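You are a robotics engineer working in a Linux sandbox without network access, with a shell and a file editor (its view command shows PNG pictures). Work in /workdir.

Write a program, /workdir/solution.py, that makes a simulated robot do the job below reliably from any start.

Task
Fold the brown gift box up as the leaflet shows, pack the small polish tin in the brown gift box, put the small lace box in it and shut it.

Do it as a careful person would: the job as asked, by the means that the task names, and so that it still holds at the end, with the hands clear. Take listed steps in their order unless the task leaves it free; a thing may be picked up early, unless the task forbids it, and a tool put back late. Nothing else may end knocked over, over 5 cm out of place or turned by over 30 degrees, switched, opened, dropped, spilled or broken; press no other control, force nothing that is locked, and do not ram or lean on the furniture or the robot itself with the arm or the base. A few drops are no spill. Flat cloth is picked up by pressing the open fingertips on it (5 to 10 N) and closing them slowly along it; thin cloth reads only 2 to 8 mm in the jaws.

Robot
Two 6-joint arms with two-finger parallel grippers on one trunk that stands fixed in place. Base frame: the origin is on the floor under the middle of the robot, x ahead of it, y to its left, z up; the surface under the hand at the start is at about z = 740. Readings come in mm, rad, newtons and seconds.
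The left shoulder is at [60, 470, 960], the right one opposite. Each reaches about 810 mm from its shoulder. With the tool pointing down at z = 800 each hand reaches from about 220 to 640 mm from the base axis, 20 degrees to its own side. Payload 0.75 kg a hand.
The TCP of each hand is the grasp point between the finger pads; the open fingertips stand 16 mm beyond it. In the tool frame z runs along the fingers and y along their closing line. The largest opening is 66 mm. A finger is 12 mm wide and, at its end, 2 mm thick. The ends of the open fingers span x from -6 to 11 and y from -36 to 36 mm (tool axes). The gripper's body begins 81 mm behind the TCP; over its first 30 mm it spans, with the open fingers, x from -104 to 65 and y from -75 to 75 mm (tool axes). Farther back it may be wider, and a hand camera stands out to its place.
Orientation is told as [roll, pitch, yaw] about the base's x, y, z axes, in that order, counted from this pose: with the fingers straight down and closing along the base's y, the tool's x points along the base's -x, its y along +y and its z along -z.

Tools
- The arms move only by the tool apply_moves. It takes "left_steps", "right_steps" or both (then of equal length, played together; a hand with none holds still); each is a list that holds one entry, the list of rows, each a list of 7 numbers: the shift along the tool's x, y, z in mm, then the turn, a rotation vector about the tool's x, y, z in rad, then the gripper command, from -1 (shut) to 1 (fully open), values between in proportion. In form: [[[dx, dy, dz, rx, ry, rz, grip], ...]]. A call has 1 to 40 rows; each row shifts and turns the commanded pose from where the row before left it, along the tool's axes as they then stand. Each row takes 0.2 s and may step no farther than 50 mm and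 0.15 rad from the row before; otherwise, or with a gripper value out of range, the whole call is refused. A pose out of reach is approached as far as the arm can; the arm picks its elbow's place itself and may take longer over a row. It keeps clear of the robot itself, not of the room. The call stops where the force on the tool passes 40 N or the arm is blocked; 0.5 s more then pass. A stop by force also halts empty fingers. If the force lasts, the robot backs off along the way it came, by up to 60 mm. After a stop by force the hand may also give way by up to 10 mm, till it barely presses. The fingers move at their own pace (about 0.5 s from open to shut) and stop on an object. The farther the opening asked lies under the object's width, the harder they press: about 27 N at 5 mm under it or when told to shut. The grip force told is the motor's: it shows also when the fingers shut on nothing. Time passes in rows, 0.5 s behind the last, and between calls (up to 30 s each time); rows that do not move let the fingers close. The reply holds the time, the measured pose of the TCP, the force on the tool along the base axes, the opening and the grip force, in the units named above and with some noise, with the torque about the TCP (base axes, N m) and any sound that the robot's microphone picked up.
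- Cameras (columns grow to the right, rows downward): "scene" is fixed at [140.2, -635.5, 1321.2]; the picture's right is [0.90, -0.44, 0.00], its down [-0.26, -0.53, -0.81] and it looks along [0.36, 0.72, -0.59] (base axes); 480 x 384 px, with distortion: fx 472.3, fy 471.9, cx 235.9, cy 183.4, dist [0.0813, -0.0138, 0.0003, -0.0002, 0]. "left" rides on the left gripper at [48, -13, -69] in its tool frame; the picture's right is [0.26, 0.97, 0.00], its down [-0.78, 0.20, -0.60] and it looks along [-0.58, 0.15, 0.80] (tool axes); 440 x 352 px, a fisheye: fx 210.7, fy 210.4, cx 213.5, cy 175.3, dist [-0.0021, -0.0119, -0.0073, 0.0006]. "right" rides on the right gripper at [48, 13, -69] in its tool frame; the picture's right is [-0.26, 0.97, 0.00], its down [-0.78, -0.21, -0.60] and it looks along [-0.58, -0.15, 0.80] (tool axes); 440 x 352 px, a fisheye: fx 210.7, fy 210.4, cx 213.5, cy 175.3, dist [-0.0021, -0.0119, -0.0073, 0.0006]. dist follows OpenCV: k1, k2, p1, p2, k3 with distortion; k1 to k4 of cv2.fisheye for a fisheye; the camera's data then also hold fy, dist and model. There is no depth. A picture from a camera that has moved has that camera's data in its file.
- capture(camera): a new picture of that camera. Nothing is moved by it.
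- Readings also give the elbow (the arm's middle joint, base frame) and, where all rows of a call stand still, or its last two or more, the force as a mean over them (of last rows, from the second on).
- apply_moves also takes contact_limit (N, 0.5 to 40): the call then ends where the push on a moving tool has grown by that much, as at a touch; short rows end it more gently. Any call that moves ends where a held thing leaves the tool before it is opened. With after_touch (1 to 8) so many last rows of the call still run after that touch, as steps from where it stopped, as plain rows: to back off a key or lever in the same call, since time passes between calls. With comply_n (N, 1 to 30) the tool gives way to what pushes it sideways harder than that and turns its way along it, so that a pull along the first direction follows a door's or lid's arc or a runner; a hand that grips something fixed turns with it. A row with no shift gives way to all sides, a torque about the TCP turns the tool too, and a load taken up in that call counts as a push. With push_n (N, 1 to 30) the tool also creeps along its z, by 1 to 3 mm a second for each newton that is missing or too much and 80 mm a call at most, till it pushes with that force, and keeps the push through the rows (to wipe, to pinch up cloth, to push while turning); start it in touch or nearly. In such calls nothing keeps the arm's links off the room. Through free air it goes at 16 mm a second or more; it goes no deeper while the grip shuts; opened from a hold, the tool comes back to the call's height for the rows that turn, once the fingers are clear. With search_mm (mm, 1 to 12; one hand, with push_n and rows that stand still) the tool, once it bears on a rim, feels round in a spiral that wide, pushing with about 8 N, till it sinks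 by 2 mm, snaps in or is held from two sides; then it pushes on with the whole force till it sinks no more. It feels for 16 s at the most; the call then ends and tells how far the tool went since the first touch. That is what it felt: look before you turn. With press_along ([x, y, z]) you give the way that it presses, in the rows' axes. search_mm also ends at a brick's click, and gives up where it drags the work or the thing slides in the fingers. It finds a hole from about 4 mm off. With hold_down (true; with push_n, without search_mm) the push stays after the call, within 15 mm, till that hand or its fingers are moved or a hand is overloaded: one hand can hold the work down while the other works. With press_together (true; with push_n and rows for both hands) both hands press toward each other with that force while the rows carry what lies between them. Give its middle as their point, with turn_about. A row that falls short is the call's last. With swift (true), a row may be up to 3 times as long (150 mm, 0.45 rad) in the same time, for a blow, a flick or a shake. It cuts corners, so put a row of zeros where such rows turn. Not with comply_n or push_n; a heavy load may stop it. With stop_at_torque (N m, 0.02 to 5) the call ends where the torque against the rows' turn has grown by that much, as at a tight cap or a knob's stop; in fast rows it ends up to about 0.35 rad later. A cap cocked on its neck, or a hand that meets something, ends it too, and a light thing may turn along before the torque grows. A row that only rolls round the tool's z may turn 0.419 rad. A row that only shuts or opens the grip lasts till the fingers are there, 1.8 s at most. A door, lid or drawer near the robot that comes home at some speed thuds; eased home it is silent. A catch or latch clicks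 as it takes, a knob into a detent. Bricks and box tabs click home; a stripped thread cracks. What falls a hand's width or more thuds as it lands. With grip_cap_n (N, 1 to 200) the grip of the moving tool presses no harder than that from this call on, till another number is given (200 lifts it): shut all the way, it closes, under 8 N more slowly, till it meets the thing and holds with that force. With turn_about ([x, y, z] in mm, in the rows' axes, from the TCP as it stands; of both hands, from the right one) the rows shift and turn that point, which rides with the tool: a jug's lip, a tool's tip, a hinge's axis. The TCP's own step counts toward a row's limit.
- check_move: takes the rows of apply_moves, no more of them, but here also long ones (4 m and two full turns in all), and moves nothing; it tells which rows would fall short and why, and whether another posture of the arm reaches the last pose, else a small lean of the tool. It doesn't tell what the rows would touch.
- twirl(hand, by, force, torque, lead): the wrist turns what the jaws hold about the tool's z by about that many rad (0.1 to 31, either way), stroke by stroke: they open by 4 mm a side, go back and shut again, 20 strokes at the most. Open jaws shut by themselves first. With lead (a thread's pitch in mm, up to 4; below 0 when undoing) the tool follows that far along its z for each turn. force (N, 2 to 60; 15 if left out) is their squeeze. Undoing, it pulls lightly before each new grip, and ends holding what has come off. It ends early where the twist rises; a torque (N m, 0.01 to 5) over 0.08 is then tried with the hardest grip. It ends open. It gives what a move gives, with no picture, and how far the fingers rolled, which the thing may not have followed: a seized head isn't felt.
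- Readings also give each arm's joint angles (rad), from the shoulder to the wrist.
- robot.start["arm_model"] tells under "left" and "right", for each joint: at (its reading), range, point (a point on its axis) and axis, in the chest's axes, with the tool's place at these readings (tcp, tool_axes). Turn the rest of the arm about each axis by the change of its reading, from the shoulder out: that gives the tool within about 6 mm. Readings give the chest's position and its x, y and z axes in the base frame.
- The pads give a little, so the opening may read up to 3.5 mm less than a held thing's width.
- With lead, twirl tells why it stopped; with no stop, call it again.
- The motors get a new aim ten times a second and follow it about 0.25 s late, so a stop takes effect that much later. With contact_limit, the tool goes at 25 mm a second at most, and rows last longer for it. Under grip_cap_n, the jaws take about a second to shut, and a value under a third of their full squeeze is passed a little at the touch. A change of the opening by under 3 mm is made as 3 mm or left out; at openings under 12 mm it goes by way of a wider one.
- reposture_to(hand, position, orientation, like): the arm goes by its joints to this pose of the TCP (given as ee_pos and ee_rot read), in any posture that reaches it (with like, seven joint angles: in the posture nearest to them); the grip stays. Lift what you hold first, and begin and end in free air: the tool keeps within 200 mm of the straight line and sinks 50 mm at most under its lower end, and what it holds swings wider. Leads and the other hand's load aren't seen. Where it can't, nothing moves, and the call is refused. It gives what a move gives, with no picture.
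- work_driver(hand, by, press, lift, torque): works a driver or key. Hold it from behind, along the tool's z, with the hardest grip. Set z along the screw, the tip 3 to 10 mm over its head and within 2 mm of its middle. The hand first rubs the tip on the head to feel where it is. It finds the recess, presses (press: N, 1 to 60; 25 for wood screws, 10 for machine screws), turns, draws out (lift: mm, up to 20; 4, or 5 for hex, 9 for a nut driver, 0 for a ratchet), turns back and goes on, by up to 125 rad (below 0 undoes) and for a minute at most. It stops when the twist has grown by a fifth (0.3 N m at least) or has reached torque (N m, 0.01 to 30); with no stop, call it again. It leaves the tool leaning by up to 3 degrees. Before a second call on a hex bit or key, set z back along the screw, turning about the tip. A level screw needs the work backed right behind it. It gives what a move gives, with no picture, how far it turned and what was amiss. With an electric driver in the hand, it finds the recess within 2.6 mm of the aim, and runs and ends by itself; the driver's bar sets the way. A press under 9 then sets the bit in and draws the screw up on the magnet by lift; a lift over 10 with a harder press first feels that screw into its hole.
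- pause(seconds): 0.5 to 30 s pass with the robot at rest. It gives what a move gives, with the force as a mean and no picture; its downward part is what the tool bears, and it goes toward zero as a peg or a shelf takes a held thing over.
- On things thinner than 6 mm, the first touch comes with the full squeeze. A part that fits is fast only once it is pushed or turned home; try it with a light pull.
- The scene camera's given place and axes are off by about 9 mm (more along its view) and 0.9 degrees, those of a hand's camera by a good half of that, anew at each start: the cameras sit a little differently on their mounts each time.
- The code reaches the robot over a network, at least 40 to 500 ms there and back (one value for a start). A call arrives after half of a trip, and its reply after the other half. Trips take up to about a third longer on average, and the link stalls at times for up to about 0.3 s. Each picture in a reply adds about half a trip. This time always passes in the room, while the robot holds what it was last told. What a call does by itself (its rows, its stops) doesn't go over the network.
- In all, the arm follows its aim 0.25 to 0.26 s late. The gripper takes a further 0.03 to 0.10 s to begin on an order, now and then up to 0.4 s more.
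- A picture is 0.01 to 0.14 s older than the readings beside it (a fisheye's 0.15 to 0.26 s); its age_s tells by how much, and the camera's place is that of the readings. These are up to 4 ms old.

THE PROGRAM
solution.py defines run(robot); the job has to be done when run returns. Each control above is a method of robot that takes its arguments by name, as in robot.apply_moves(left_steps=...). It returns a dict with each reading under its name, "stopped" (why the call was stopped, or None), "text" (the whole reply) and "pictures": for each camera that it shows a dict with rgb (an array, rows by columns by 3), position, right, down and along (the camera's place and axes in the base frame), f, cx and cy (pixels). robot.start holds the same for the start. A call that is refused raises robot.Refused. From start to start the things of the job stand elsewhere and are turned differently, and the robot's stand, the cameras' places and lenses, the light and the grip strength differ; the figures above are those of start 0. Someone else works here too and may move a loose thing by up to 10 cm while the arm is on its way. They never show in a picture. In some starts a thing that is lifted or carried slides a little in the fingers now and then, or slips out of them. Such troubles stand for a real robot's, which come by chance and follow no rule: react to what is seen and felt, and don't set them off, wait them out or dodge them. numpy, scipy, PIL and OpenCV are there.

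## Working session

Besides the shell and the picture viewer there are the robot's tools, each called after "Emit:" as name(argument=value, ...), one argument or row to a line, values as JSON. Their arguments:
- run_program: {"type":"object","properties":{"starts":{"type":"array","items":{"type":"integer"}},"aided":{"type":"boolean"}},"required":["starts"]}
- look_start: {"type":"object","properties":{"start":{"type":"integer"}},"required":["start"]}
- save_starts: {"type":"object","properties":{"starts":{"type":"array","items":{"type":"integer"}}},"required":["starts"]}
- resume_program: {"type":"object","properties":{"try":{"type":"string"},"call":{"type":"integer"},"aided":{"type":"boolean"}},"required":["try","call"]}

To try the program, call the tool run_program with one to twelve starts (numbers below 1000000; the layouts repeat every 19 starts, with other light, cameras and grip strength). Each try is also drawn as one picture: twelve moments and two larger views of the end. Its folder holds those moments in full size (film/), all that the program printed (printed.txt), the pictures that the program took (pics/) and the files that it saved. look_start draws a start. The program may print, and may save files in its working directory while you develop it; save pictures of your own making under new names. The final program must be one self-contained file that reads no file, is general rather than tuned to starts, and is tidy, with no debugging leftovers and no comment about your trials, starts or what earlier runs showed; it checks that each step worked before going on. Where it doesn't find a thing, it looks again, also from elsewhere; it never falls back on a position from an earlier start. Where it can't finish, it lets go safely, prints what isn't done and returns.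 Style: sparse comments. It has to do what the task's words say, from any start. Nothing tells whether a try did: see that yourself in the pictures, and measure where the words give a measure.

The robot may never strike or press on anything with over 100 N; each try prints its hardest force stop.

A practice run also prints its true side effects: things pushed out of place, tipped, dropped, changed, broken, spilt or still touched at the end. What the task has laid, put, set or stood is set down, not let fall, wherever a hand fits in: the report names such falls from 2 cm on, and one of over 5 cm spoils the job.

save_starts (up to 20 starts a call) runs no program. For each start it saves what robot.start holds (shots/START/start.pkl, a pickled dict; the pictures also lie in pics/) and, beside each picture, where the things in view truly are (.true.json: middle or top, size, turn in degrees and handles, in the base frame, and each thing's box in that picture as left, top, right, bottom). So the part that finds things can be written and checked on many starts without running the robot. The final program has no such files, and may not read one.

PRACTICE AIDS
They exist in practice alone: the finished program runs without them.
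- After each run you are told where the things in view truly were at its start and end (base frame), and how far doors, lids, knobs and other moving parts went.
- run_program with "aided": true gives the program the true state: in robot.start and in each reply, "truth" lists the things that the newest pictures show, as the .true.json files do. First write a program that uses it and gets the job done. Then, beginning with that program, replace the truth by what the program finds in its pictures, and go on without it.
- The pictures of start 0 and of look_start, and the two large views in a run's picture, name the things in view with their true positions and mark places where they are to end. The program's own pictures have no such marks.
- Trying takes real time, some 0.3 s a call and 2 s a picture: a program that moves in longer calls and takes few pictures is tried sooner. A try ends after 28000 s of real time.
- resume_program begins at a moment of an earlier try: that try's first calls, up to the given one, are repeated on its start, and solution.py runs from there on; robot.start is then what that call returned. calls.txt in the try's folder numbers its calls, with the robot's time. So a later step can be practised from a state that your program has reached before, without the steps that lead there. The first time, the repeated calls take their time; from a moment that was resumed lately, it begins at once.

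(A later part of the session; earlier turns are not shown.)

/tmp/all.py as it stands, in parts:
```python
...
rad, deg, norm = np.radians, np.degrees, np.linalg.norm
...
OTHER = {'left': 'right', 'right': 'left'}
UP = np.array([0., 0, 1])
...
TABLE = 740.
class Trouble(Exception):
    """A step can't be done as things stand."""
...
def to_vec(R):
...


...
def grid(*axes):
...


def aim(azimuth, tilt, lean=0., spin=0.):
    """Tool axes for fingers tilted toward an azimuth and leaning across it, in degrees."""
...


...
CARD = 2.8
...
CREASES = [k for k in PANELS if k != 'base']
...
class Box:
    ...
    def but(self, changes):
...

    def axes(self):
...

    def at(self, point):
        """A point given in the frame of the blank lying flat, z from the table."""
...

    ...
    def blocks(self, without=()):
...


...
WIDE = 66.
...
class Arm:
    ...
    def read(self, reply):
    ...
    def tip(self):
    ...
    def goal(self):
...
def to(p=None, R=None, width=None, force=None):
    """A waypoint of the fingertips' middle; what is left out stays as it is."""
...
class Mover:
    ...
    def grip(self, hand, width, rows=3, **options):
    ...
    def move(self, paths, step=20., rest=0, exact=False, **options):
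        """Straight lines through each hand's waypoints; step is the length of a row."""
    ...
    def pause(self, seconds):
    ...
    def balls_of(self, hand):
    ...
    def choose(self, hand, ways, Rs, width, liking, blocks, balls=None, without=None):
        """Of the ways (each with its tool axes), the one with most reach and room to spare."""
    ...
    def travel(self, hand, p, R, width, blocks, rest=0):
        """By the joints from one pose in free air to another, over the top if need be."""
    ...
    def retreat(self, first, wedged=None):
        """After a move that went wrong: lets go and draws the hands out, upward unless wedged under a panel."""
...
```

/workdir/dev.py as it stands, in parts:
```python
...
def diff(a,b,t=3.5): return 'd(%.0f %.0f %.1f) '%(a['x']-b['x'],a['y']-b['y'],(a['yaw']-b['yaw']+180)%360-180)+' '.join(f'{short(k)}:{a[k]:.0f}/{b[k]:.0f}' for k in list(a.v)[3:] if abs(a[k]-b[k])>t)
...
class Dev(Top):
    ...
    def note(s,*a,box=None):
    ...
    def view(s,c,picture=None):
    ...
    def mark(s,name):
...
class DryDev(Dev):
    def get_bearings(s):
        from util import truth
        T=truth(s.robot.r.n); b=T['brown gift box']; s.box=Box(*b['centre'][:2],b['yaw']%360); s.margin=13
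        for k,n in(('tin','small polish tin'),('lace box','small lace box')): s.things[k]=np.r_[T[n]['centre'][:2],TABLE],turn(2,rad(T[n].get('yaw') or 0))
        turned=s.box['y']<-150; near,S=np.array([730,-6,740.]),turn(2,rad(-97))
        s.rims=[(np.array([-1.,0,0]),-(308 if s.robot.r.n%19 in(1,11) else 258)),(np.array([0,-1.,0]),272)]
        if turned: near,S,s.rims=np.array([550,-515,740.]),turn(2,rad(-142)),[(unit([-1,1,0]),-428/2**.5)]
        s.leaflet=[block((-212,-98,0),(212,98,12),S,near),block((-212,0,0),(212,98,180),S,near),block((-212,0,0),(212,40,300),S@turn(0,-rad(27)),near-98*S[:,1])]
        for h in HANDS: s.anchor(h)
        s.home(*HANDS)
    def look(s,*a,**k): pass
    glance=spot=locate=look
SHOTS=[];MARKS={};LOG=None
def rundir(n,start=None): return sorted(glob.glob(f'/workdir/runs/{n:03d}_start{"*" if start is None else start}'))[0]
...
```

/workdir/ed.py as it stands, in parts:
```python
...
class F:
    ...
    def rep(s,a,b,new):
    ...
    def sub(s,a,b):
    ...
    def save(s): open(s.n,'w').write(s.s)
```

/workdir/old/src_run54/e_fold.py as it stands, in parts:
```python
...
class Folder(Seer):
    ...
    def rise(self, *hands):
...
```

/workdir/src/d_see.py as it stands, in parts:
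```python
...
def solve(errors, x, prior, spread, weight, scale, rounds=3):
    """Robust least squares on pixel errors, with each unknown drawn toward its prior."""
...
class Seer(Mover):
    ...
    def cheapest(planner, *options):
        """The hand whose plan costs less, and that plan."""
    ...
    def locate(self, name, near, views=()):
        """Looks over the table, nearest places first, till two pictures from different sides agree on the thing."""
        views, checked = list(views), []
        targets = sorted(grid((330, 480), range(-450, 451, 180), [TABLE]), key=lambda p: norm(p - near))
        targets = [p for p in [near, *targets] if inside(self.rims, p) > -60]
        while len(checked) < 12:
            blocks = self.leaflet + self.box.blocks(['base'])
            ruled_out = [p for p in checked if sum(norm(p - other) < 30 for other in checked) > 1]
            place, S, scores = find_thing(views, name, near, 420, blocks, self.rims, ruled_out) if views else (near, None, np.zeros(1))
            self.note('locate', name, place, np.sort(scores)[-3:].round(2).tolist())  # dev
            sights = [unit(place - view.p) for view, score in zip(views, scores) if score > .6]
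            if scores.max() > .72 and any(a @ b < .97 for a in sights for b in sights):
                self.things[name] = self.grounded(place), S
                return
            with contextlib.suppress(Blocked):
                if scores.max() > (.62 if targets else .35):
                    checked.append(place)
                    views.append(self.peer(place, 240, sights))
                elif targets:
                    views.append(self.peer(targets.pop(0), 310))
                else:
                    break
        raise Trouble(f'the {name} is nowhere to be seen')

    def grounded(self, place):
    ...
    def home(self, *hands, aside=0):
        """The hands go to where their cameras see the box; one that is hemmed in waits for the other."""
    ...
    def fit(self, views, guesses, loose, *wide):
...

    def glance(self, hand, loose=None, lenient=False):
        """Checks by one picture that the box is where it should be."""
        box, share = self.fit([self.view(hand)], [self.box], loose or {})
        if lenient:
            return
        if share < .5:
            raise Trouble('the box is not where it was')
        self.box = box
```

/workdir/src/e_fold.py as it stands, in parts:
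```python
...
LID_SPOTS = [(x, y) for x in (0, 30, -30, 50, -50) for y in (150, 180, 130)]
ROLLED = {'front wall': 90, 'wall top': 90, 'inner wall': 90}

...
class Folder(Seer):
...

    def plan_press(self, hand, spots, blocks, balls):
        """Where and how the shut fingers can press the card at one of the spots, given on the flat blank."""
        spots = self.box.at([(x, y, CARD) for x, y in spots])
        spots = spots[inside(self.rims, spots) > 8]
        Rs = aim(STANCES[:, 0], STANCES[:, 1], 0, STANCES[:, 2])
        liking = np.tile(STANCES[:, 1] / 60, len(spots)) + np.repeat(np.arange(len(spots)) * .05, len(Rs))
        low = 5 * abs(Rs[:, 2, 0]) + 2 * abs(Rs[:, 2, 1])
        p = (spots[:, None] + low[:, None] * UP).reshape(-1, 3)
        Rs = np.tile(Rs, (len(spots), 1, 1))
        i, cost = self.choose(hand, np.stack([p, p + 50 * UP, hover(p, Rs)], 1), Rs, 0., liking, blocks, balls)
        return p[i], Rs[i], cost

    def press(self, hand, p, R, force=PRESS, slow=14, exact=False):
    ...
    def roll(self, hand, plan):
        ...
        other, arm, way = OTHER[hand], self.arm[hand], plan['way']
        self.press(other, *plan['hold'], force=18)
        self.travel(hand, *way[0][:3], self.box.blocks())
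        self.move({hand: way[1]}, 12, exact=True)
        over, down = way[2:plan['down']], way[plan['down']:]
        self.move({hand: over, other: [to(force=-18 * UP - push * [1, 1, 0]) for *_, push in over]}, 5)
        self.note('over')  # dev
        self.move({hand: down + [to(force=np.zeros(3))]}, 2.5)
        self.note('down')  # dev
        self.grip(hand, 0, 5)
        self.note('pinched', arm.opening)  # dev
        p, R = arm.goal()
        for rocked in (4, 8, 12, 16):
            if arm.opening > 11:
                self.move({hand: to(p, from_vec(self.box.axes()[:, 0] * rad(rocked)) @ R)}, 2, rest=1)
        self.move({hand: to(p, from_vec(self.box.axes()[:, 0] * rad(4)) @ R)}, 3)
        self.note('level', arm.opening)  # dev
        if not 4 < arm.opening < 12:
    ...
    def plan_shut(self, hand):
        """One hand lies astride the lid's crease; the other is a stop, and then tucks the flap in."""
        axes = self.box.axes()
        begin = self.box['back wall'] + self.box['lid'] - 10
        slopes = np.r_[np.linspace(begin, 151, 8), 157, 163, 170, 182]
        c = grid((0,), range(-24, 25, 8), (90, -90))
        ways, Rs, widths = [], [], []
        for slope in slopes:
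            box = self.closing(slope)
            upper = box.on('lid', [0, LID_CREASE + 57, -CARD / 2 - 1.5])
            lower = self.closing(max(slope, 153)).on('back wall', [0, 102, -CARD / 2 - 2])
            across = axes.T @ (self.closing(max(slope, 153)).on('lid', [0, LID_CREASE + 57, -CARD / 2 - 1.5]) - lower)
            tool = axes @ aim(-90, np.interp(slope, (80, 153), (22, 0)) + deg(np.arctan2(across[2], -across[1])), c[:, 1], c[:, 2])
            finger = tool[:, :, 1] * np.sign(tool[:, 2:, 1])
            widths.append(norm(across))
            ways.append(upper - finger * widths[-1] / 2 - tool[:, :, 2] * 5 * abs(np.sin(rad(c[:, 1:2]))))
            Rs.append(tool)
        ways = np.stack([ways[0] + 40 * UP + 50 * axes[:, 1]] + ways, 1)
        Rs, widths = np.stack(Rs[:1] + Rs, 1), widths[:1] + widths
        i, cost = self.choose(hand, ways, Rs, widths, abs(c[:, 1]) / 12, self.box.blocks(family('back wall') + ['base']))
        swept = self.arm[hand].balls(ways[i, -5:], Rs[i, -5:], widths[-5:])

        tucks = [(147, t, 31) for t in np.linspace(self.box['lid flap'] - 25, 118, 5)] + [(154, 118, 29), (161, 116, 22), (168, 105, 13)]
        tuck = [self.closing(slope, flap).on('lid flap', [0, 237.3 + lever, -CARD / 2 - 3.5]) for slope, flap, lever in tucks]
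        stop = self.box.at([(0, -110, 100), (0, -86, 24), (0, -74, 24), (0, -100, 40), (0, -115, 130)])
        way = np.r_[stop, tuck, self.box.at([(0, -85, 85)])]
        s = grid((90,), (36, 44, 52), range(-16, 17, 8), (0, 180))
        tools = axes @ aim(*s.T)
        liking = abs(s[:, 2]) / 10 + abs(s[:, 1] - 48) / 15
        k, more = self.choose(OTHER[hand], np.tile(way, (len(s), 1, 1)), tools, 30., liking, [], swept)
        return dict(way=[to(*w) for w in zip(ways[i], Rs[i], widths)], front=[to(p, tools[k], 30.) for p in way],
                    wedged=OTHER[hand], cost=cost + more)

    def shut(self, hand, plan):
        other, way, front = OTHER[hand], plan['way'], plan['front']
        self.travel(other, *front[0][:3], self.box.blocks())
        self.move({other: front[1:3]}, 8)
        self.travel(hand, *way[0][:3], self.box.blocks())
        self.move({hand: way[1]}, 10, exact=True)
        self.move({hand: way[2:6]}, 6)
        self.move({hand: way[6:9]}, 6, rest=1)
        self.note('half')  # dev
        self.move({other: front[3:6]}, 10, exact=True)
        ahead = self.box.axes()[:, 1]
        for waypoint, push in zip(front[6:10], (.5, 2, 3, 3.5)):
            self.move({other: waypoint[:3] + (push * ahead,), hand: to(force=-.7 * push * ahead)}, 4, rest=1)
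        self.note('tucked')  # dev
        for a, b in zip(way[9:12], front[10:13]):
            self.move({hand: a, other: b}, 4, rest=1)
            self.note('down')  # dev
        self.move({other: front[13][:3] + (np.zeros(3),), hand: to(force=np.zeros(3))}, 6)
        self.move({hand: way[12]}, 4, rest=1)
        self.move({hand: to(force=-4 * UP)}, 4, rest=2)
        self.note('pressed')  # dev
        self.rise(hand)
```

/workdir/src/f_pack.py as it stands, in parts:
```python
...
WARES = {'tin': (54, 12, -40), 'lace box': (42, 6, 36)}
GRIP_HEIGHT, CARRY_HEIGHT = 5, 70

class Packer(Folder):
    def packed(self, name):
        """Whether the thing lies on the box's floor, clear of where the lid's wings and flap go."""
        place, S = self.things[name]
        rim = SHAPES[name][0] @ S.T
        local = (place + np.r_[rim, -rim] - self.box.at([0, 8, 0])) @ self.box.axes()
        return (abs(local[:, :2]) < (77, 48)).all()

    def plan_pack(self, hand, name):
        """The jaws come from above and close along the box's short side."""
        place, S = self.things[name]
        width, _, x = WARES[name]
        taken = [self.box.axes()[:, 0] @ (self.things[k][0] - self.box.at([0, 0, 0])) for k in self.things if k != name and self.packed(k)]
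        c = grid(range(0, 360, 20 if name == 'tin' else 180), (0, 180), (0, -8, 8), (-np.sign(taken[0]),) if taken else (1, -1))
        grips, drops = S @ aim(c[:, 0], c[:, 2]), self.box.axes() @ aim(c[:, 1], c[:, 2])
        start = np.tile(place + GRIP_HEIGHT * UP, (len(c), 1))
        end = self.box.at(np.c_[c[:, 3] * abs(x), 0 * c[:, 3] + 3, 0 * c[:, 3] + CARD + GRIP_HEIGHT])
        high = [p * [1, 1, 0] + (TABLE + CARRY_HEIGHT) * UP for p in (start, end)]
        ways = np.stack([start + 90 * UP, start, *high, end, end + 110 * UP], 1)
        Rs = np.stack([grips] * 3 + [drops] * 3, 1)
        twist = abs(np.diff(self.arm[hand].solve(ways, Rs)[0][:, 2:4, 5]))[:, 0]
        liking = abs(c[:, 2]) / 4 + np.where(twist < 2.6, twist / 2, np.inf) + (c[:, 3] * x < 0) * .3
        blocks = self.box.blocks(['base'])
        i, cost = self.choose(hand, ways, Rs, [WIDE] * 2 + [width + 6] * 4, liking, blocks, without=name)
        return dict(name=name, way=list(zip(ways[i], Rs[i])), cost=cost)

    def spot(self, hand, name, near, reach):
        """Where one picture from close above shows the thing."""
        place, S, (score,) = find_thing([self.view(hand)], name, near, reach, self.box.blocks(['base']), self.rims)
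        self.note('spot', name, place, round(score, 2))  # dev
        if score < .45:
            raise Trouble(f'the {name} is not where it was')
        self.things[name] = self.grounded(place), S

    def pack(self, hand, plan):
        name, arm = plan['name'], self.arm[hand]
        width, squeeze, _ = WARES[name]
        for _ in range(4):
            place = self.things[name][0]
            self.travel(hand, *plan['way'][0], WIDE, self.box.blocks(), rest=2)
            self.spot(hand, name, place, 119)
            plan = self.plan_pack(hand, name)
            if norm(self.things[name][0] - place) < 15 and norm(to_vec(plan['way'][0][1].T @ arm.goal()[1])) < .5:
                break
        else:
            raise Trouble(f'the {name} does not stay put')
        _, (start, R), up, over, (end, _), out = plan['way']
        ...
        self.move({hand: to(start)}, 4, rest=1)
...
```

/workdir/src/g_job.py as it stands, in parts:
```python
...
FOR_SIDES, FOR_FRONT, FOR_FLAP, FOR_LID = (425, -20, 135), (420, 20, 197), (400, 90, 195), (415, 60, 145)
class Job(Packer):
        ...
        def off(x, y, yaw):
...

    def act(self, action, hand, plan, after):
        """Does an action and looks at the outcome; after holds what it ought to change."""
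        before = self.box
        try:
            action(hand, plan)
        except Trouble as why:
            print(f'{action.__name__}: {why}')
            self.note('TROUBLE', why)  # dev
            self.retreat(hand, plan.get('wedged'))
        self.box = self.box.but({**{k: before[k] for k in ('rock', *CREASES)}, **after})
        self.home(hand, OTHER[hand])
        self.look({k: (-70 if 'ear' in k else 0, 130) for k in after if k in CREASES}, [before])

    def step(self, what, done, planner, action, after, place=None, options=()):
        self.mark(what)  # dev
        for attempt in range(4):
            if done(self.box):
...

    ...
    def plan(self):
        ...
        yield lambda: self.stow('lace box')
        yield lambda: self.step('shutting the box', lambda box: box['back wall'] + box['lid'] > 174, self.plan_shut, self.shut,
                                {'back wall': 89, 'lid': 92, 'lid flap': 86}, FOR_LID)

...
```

View /workdir/runs/056_start2/film.png

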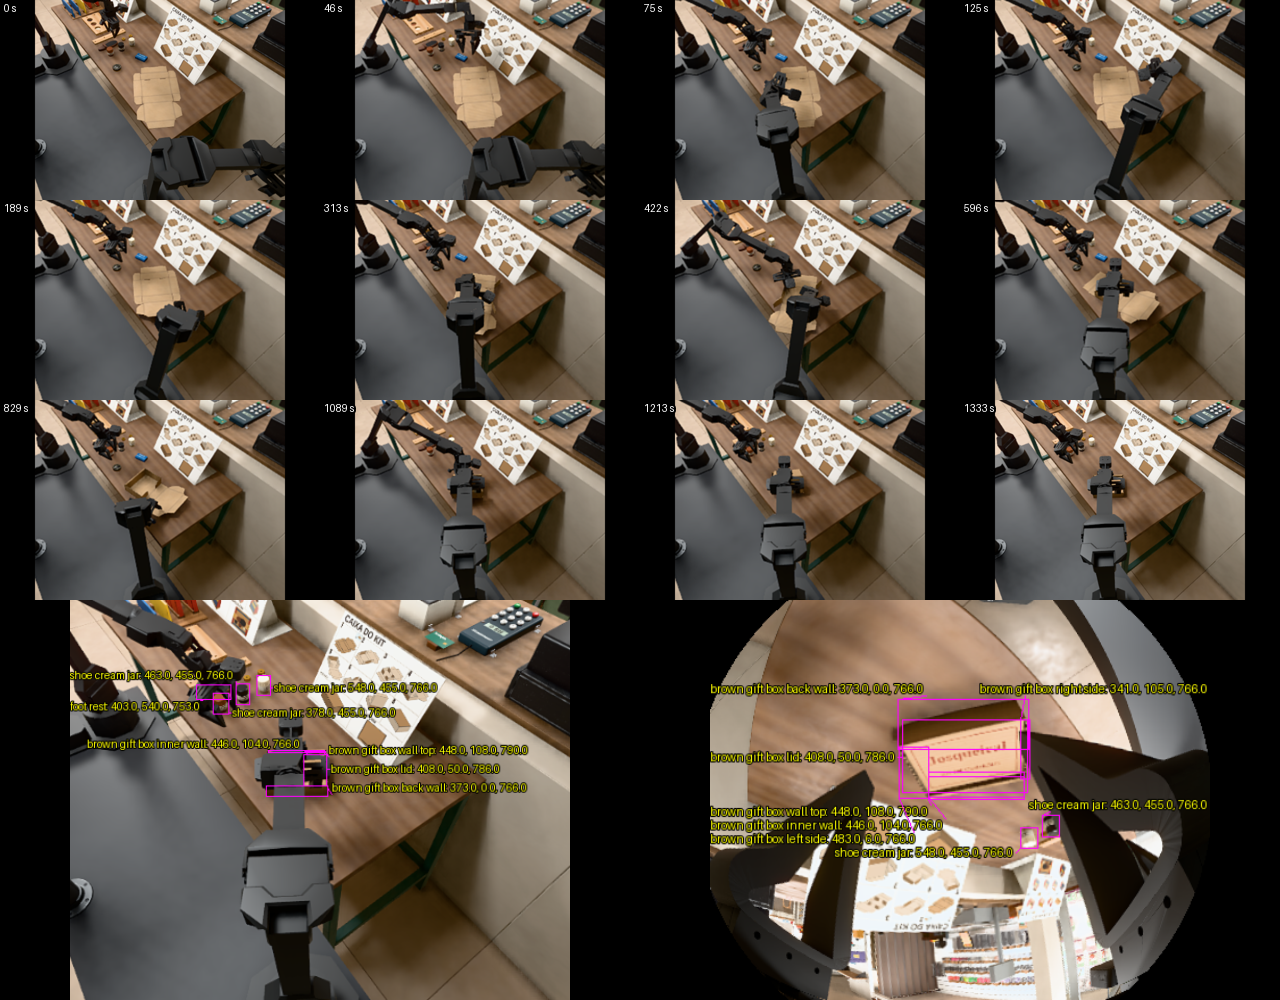

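```bash
cd /workdir && cp -r src old/src_run56
cat > /tmp/e.py <<'EOF'
import sys; sys.path.insert(0,'/workdir')
from ed import F
f=F('e_fold.py')
f.sub("157, 163, 170, 182]","157, 163, 170]")
f.sub("ways[i, -5:], Rs[i, -5:], widths[-5:])","ways[i, -4:], Rs[i, -4:], widths[-4:])")
f.sub("self.box.at([(0, -85, 85)])]","self.box.at([(0, -85, 85), (0, -70, 102), (0, -36, 92), (0, -36, SHUT_HEIGHT + 3)])]")
f.sub("ROLLED = {","SHUT_HEIGHT = 50.\nROLLED = {")
f.rep("        for a, b in zip(way[9:12]",None,'''        for a, b in zip(way[9:], front[10:13]):
            self.move({hand: a[:3] + (-2.5 * ahead - 3 * UP,), other: b}, 4, rest=1)
            self.note('down')  # dev
        if not self.bear_down(hand, 4):
            raise Trouble('the lid does not go down')
        self.move({other: front[13][:3] + (np.zeros(3),), hand: to(force=self.arm[hand].force * UP)}, 6)
        self.note('out')  # dev
        self.move({other: front[14:16]}, 8)
        self.move({other: front[16]}, 3, rest=2)
        self.note('front')  # dev
        self.bear_down(other, 2)
        self.rise(hand)
        self.rise(other)

    def bear_down(self, hand, within):
        """Presses harder, step by step, till the hand has come down to its goal."""
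        arm = self.arm[hand]
        for _ in range(4):
            if arm.tip()[0][2] - arm.goal()[0][2] < within:
                return True
            self.move({hand: to(force=arm.force - 2.5 * UP)}, rest=2)
            self.note('bear')  # dev
        return arm.tip()[0][2] - arm.goal()[0][2] < 2 * within

    def plan_latch(self, hand):
        """A press on the front of a lid that is tucked in but stands ajar."""
        p, R, cost = self.plan_press(hand, [(0, -36)], self.box.blocks(['lid']), self.balls_of(OTHER[hand]), SHUT_HEIGHT)
        return dict(p=p, R=R, cost=cost)

    def latch(self, hand, plan):
        self.press(hand, plan['p'], plan['R'], 0, 45)
        self.bear_down(hand, 2)
        self.rise(hand)
''')
f.sub("def plan_press(self, hand, spots, blocks, balls):","def plan_press(self, hand, spots, blocks, balls, height=CARD):")
f.sub("[(x, y, CARD) for x, y in spots]","[(x, y, height) for x, y in spots]")
f.sub("        self.note('down')  # dev\n        self.grip(hand, 0, 5)","        self.note('down')  # dev\n        self.grip(hand, 0, 5)")
f.save()
f=F('d_see.py')
f.rep("    def glance(self",None,'''    def glance(self, hand, loose=None):
        """Finds the box by one picture, where it should be or else farther off."""
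        views = [self.view(hand)]
        box, share = self.fit(views, [self.box], loose or {})
        if share < .55:
            box, share = max((box, share), self.fit(views, [self.box], loose or {}, 120, 36), key=lambda item: item[1])
        if share < .5:
            raise Trouble('the box is not where it was')
        self.box = box
''')
f.save()
f=F('f_pack.py')
f.rep("    def plan_pack","    def spot",'''    def berth(self, x, spin, tilt):
        """The tips' place and the tool's axes for setting a thing down in the box."""
        return self.box.at(np.stack([x, 0 * x + 3, 0 * x + CARD + GRIP_HEIGHT], -1)), self.box.axes() @ aim(spin, tilt)

    def plan_pack(self, hand, name):
        """The jaws come from above, and close along the box's short side when they get there."""
        place, S = self.things[name]
        width, _, x = WARES[name]
        taken = [self.box.axes()[:, 0] @ (self.things[k][0] - self.box.at([0, 0, 0])) for k in self.things if k != name and self.packed(k)]
        c = grid(range(0, 360, 20 if name == 'tin' else 180), [-abs(x) * np.sign(taken[0])] if taken else (x, -x), (0, 180), (0, -8, 8, -16, 16))
        start, grips = np.tile(place + GRIP_HEIGHT * UP, (len(c), 1)), S @ aim(c[:, 0], c[:, 3])
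        end, drops = self.berth(*c[:, 1:].T)
        ways = np.stack([start + 90 * UP, start, lifted(start), lifted(end), end, end + 110 * UP], 1)
        Rs = np.stack([grips] * 3 + [drops] * 3, 1)
        twist = abs(np.diff(self.arm[hand].solve(ways, Rs)[0][:, 2:4, 5]))[:, 0]
        liking = abs(c[:, 3]) / 4 + np.where(twist < 2.6, twist / 2, np.inf) + (c[:, 1] != x) * .3
        i, cost = self.choose(hand, ways, Rs, [WIDE] * 2 + [width + 6] * 4, liking, self.box.blocks(['base']), without=name)
        return dict(name=name, start=start[i], R=grips[i], berth=c[i, 1:], cost=cost)

''')
f.rep("    def pack(self",None,'''    def holds(self, hand, name):
        return -5 < self.arm[hand].opening - WARES[name][0] < 3

    def set_down(self, hand, name, p):
        self.move({hand: to(p + 12 * UP)}, 6)
        self.move({hand: to(p - UP)}, 2, rest=2)
        self.note('set down', self.arm[hand].opening)  # dev
        self.grip(hand, WARES[name][0] + 8, 4, grip_cap_n=200)
        self.move({hand: [to(p + 50 * UP), to(p + 110 * UP, None, WIDE)]}, 8, rest=2)

    def pack(self, hand, plan):
        name, arm = plan['name'], self.arm[hand]
        for _ in range(4):
            place, R = self.things[name][0], plan['R']
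            self.travel(hand, plan['start'] + 90 * UP, R, WIDE, self.box.blocks(), rest=2)
            self.spot(hand, name, place, 119)
            plan = self.plan_pack(hand, name)
            if norm(self.things[name][0] - place) < 15 and norm(to_vec(plan['R'].T @ R)) < .5:
                break
        else:
            raise Trouble(f'the {name} does not stay put')
        start, R = plan['start'], plan['R']
        self.move({hand: to(start + 28 * UP, R)}, 12, exact=True)
        self.move({hand: to(start)}, 4, rest=1)
        self.grip(hand, 0, 8, grip_cap_n=WARES[name][1])
        self.note('gripped', arm.opening)  # dev
        if not self.holds(hand, name):
            raise Trouble(f'the {name} is not in the jaws')
        try:
            end, turned = self.berth(*plan['berth'])
            self.move({hand: [to(lifted(start)), to(lifted(end), turned)]}, 10, rest=2)
            self.glance(hand)
            end, turned = self.berth(*plan['berth'])
            self.move({hand: to(lifted(end), turned)}, 10, exact=True)
            if not self.holds(hand, name):
                raise Trouble(f'the {name} has slipped')
            self.set_down(hand, name, end)
        except Trouble:
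            self.pause(1)
            if self.holds(hand, name):
                self.move({hand: [to(lifted(arm.goal()[0])), to(lifted(start), R)]}, 8)
                self.set_down(hand, name, start)
            else:
                self.things[name] = self.grounded(arm.tip()[0]), np.eye(3)
            raise
        self.spot(hand, name, self.grounded(end), 35)
''')
f.sub("class Packer(Folder):",'''def lifted(p):
    return p * [1, 1, 0] + (TABLE + CARRY_HEIGHT) * UP


class Packer(Folder):''')
f.sub("""        self.things[name] = self.grounded(place), S
""","""        self.things[name] = self.grounded(place), S
""")
f.sub("""        if score < .45:
""","""        if score < .6:
            self.things[name] = near, S
""")
f.save()
f=F('g_job.py')
f.rep("    def act(self","    def step(",'''    def act(self, action, hand, plan, after):
        """Does an action and looks at the outcome; after holds what it ought to change."""
        before, smooth = self.box, True
        try:
            action(hand, plan)
        except Trouble as why:
            print(f'{action.__name__}: {why}')
            self.note('TROUBLE', str(why)[:110])  # dev
            self.retreat(hand, plan.get('wedged'))
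            smooth = False
        self.box = self.box.but({**{k: before[k] for k in ('rock', *CREASES)}, **after})
        self.home(hand, OTHER[hand])
        self.look({k: (-70 if 'ear' in k else 0, 130) for k in after if k in CREASES}, [before] * bool(after))
        return smooth

''')
f.rep("        yield lambda: self.step('shutting",None,'''        yield self.close

    def close(self):
        def slope(box):
            return box['back wall'] + box['lid']

        after = {'back wall': 88, 'lid': 92, 'lid flap': 86}
        for _ in range(2):
            self.step('shutting the box', lambda box: slope(box) > 150, self.plan_shut, self.shut, after, FOR_LID)
            self.step('pressing the lid home', lambda box: not 150 < slope(box) < 176, self.plan_latch, self.latch, after)
            if slope(self.box) > 150:
                return
        raise Trouble('the lid does not stay shut')

    def stow(self, name):
        self.mark(name)  # dev
        for attempt in range(6):
            try:
                hand, plan = self.cheapest(self.plan_pack, [name])
            except Blocked:
                if self.packed(name):
                    return
                raise
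            self.note(name, hand, round(plan['cost'], 1))  # dev
            if self.act(self.pack, hand, plan, {}) and self.packed(name):
                return
            self.locate(name, self.things.pop(name)[0])
        if not self.packed(name):
            raise Trouble(f'packing the {name} did not work')


def run(robot):
    job = Job(robot)
    try:
        job.get_bearings()
        for step in job.plan():
            step()
        print('The box is folded, packed and shut.')
    except (Trouble, robot.Refused) as why:
        print('Not finished:', why)
        with contextlib.suppress(Trouble, robot.Refused):
            job.retreat('left')
''')
f.save()
f=F('/workdir/dev.py')
f.sub("    glance=spot=locate=look\n","    glance=locate=look\n    def spot(s,h,name,near,reach): s.things[name]=near,s.things[name][1] if reach>50 else s.box.axes()\n")
f.save()
EOF
python3 /tmp/e.py && cat > build.py <<'EOF'
"""src/*.py -> solution.py (self-contained, without the lines marked '# dev')"""
import glob
src=''.join(open(f).read() for f in sorted(glob.glob('/workdir/src/*.py')))
open('/workdir/solution.py','w').write(''.join(l for l in src.splitlines(True) if not l.rstrip().endswith('# dev')))
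EOF
python3 mk.py; python3 dry.py 0 | tail -22 | tr '\n' ';'
```

```text
246 top | ;== tin call 251 t=0 cpu=31;251 tin left 1.6 | ;255 gripped 53 | ;259 set down 53 | ;== lace box call 263 t=0 cpu=31;263 lace box left 2.4 | ;267 gripped 41 | ;271 set down 41 | ;== shutting the box call 275 t=0 cpu=31;275 shutting the box right 2.5 | ;281 half | ;286 tucked | ;287 down | ;288 down | ;289 down | ;290 out | ;292 front | ;== pressing the lid home call 296 t=0 cpu=31;== end call 296 t=0 cpu=31;296 end | ;dry ok 16.6 s;
```

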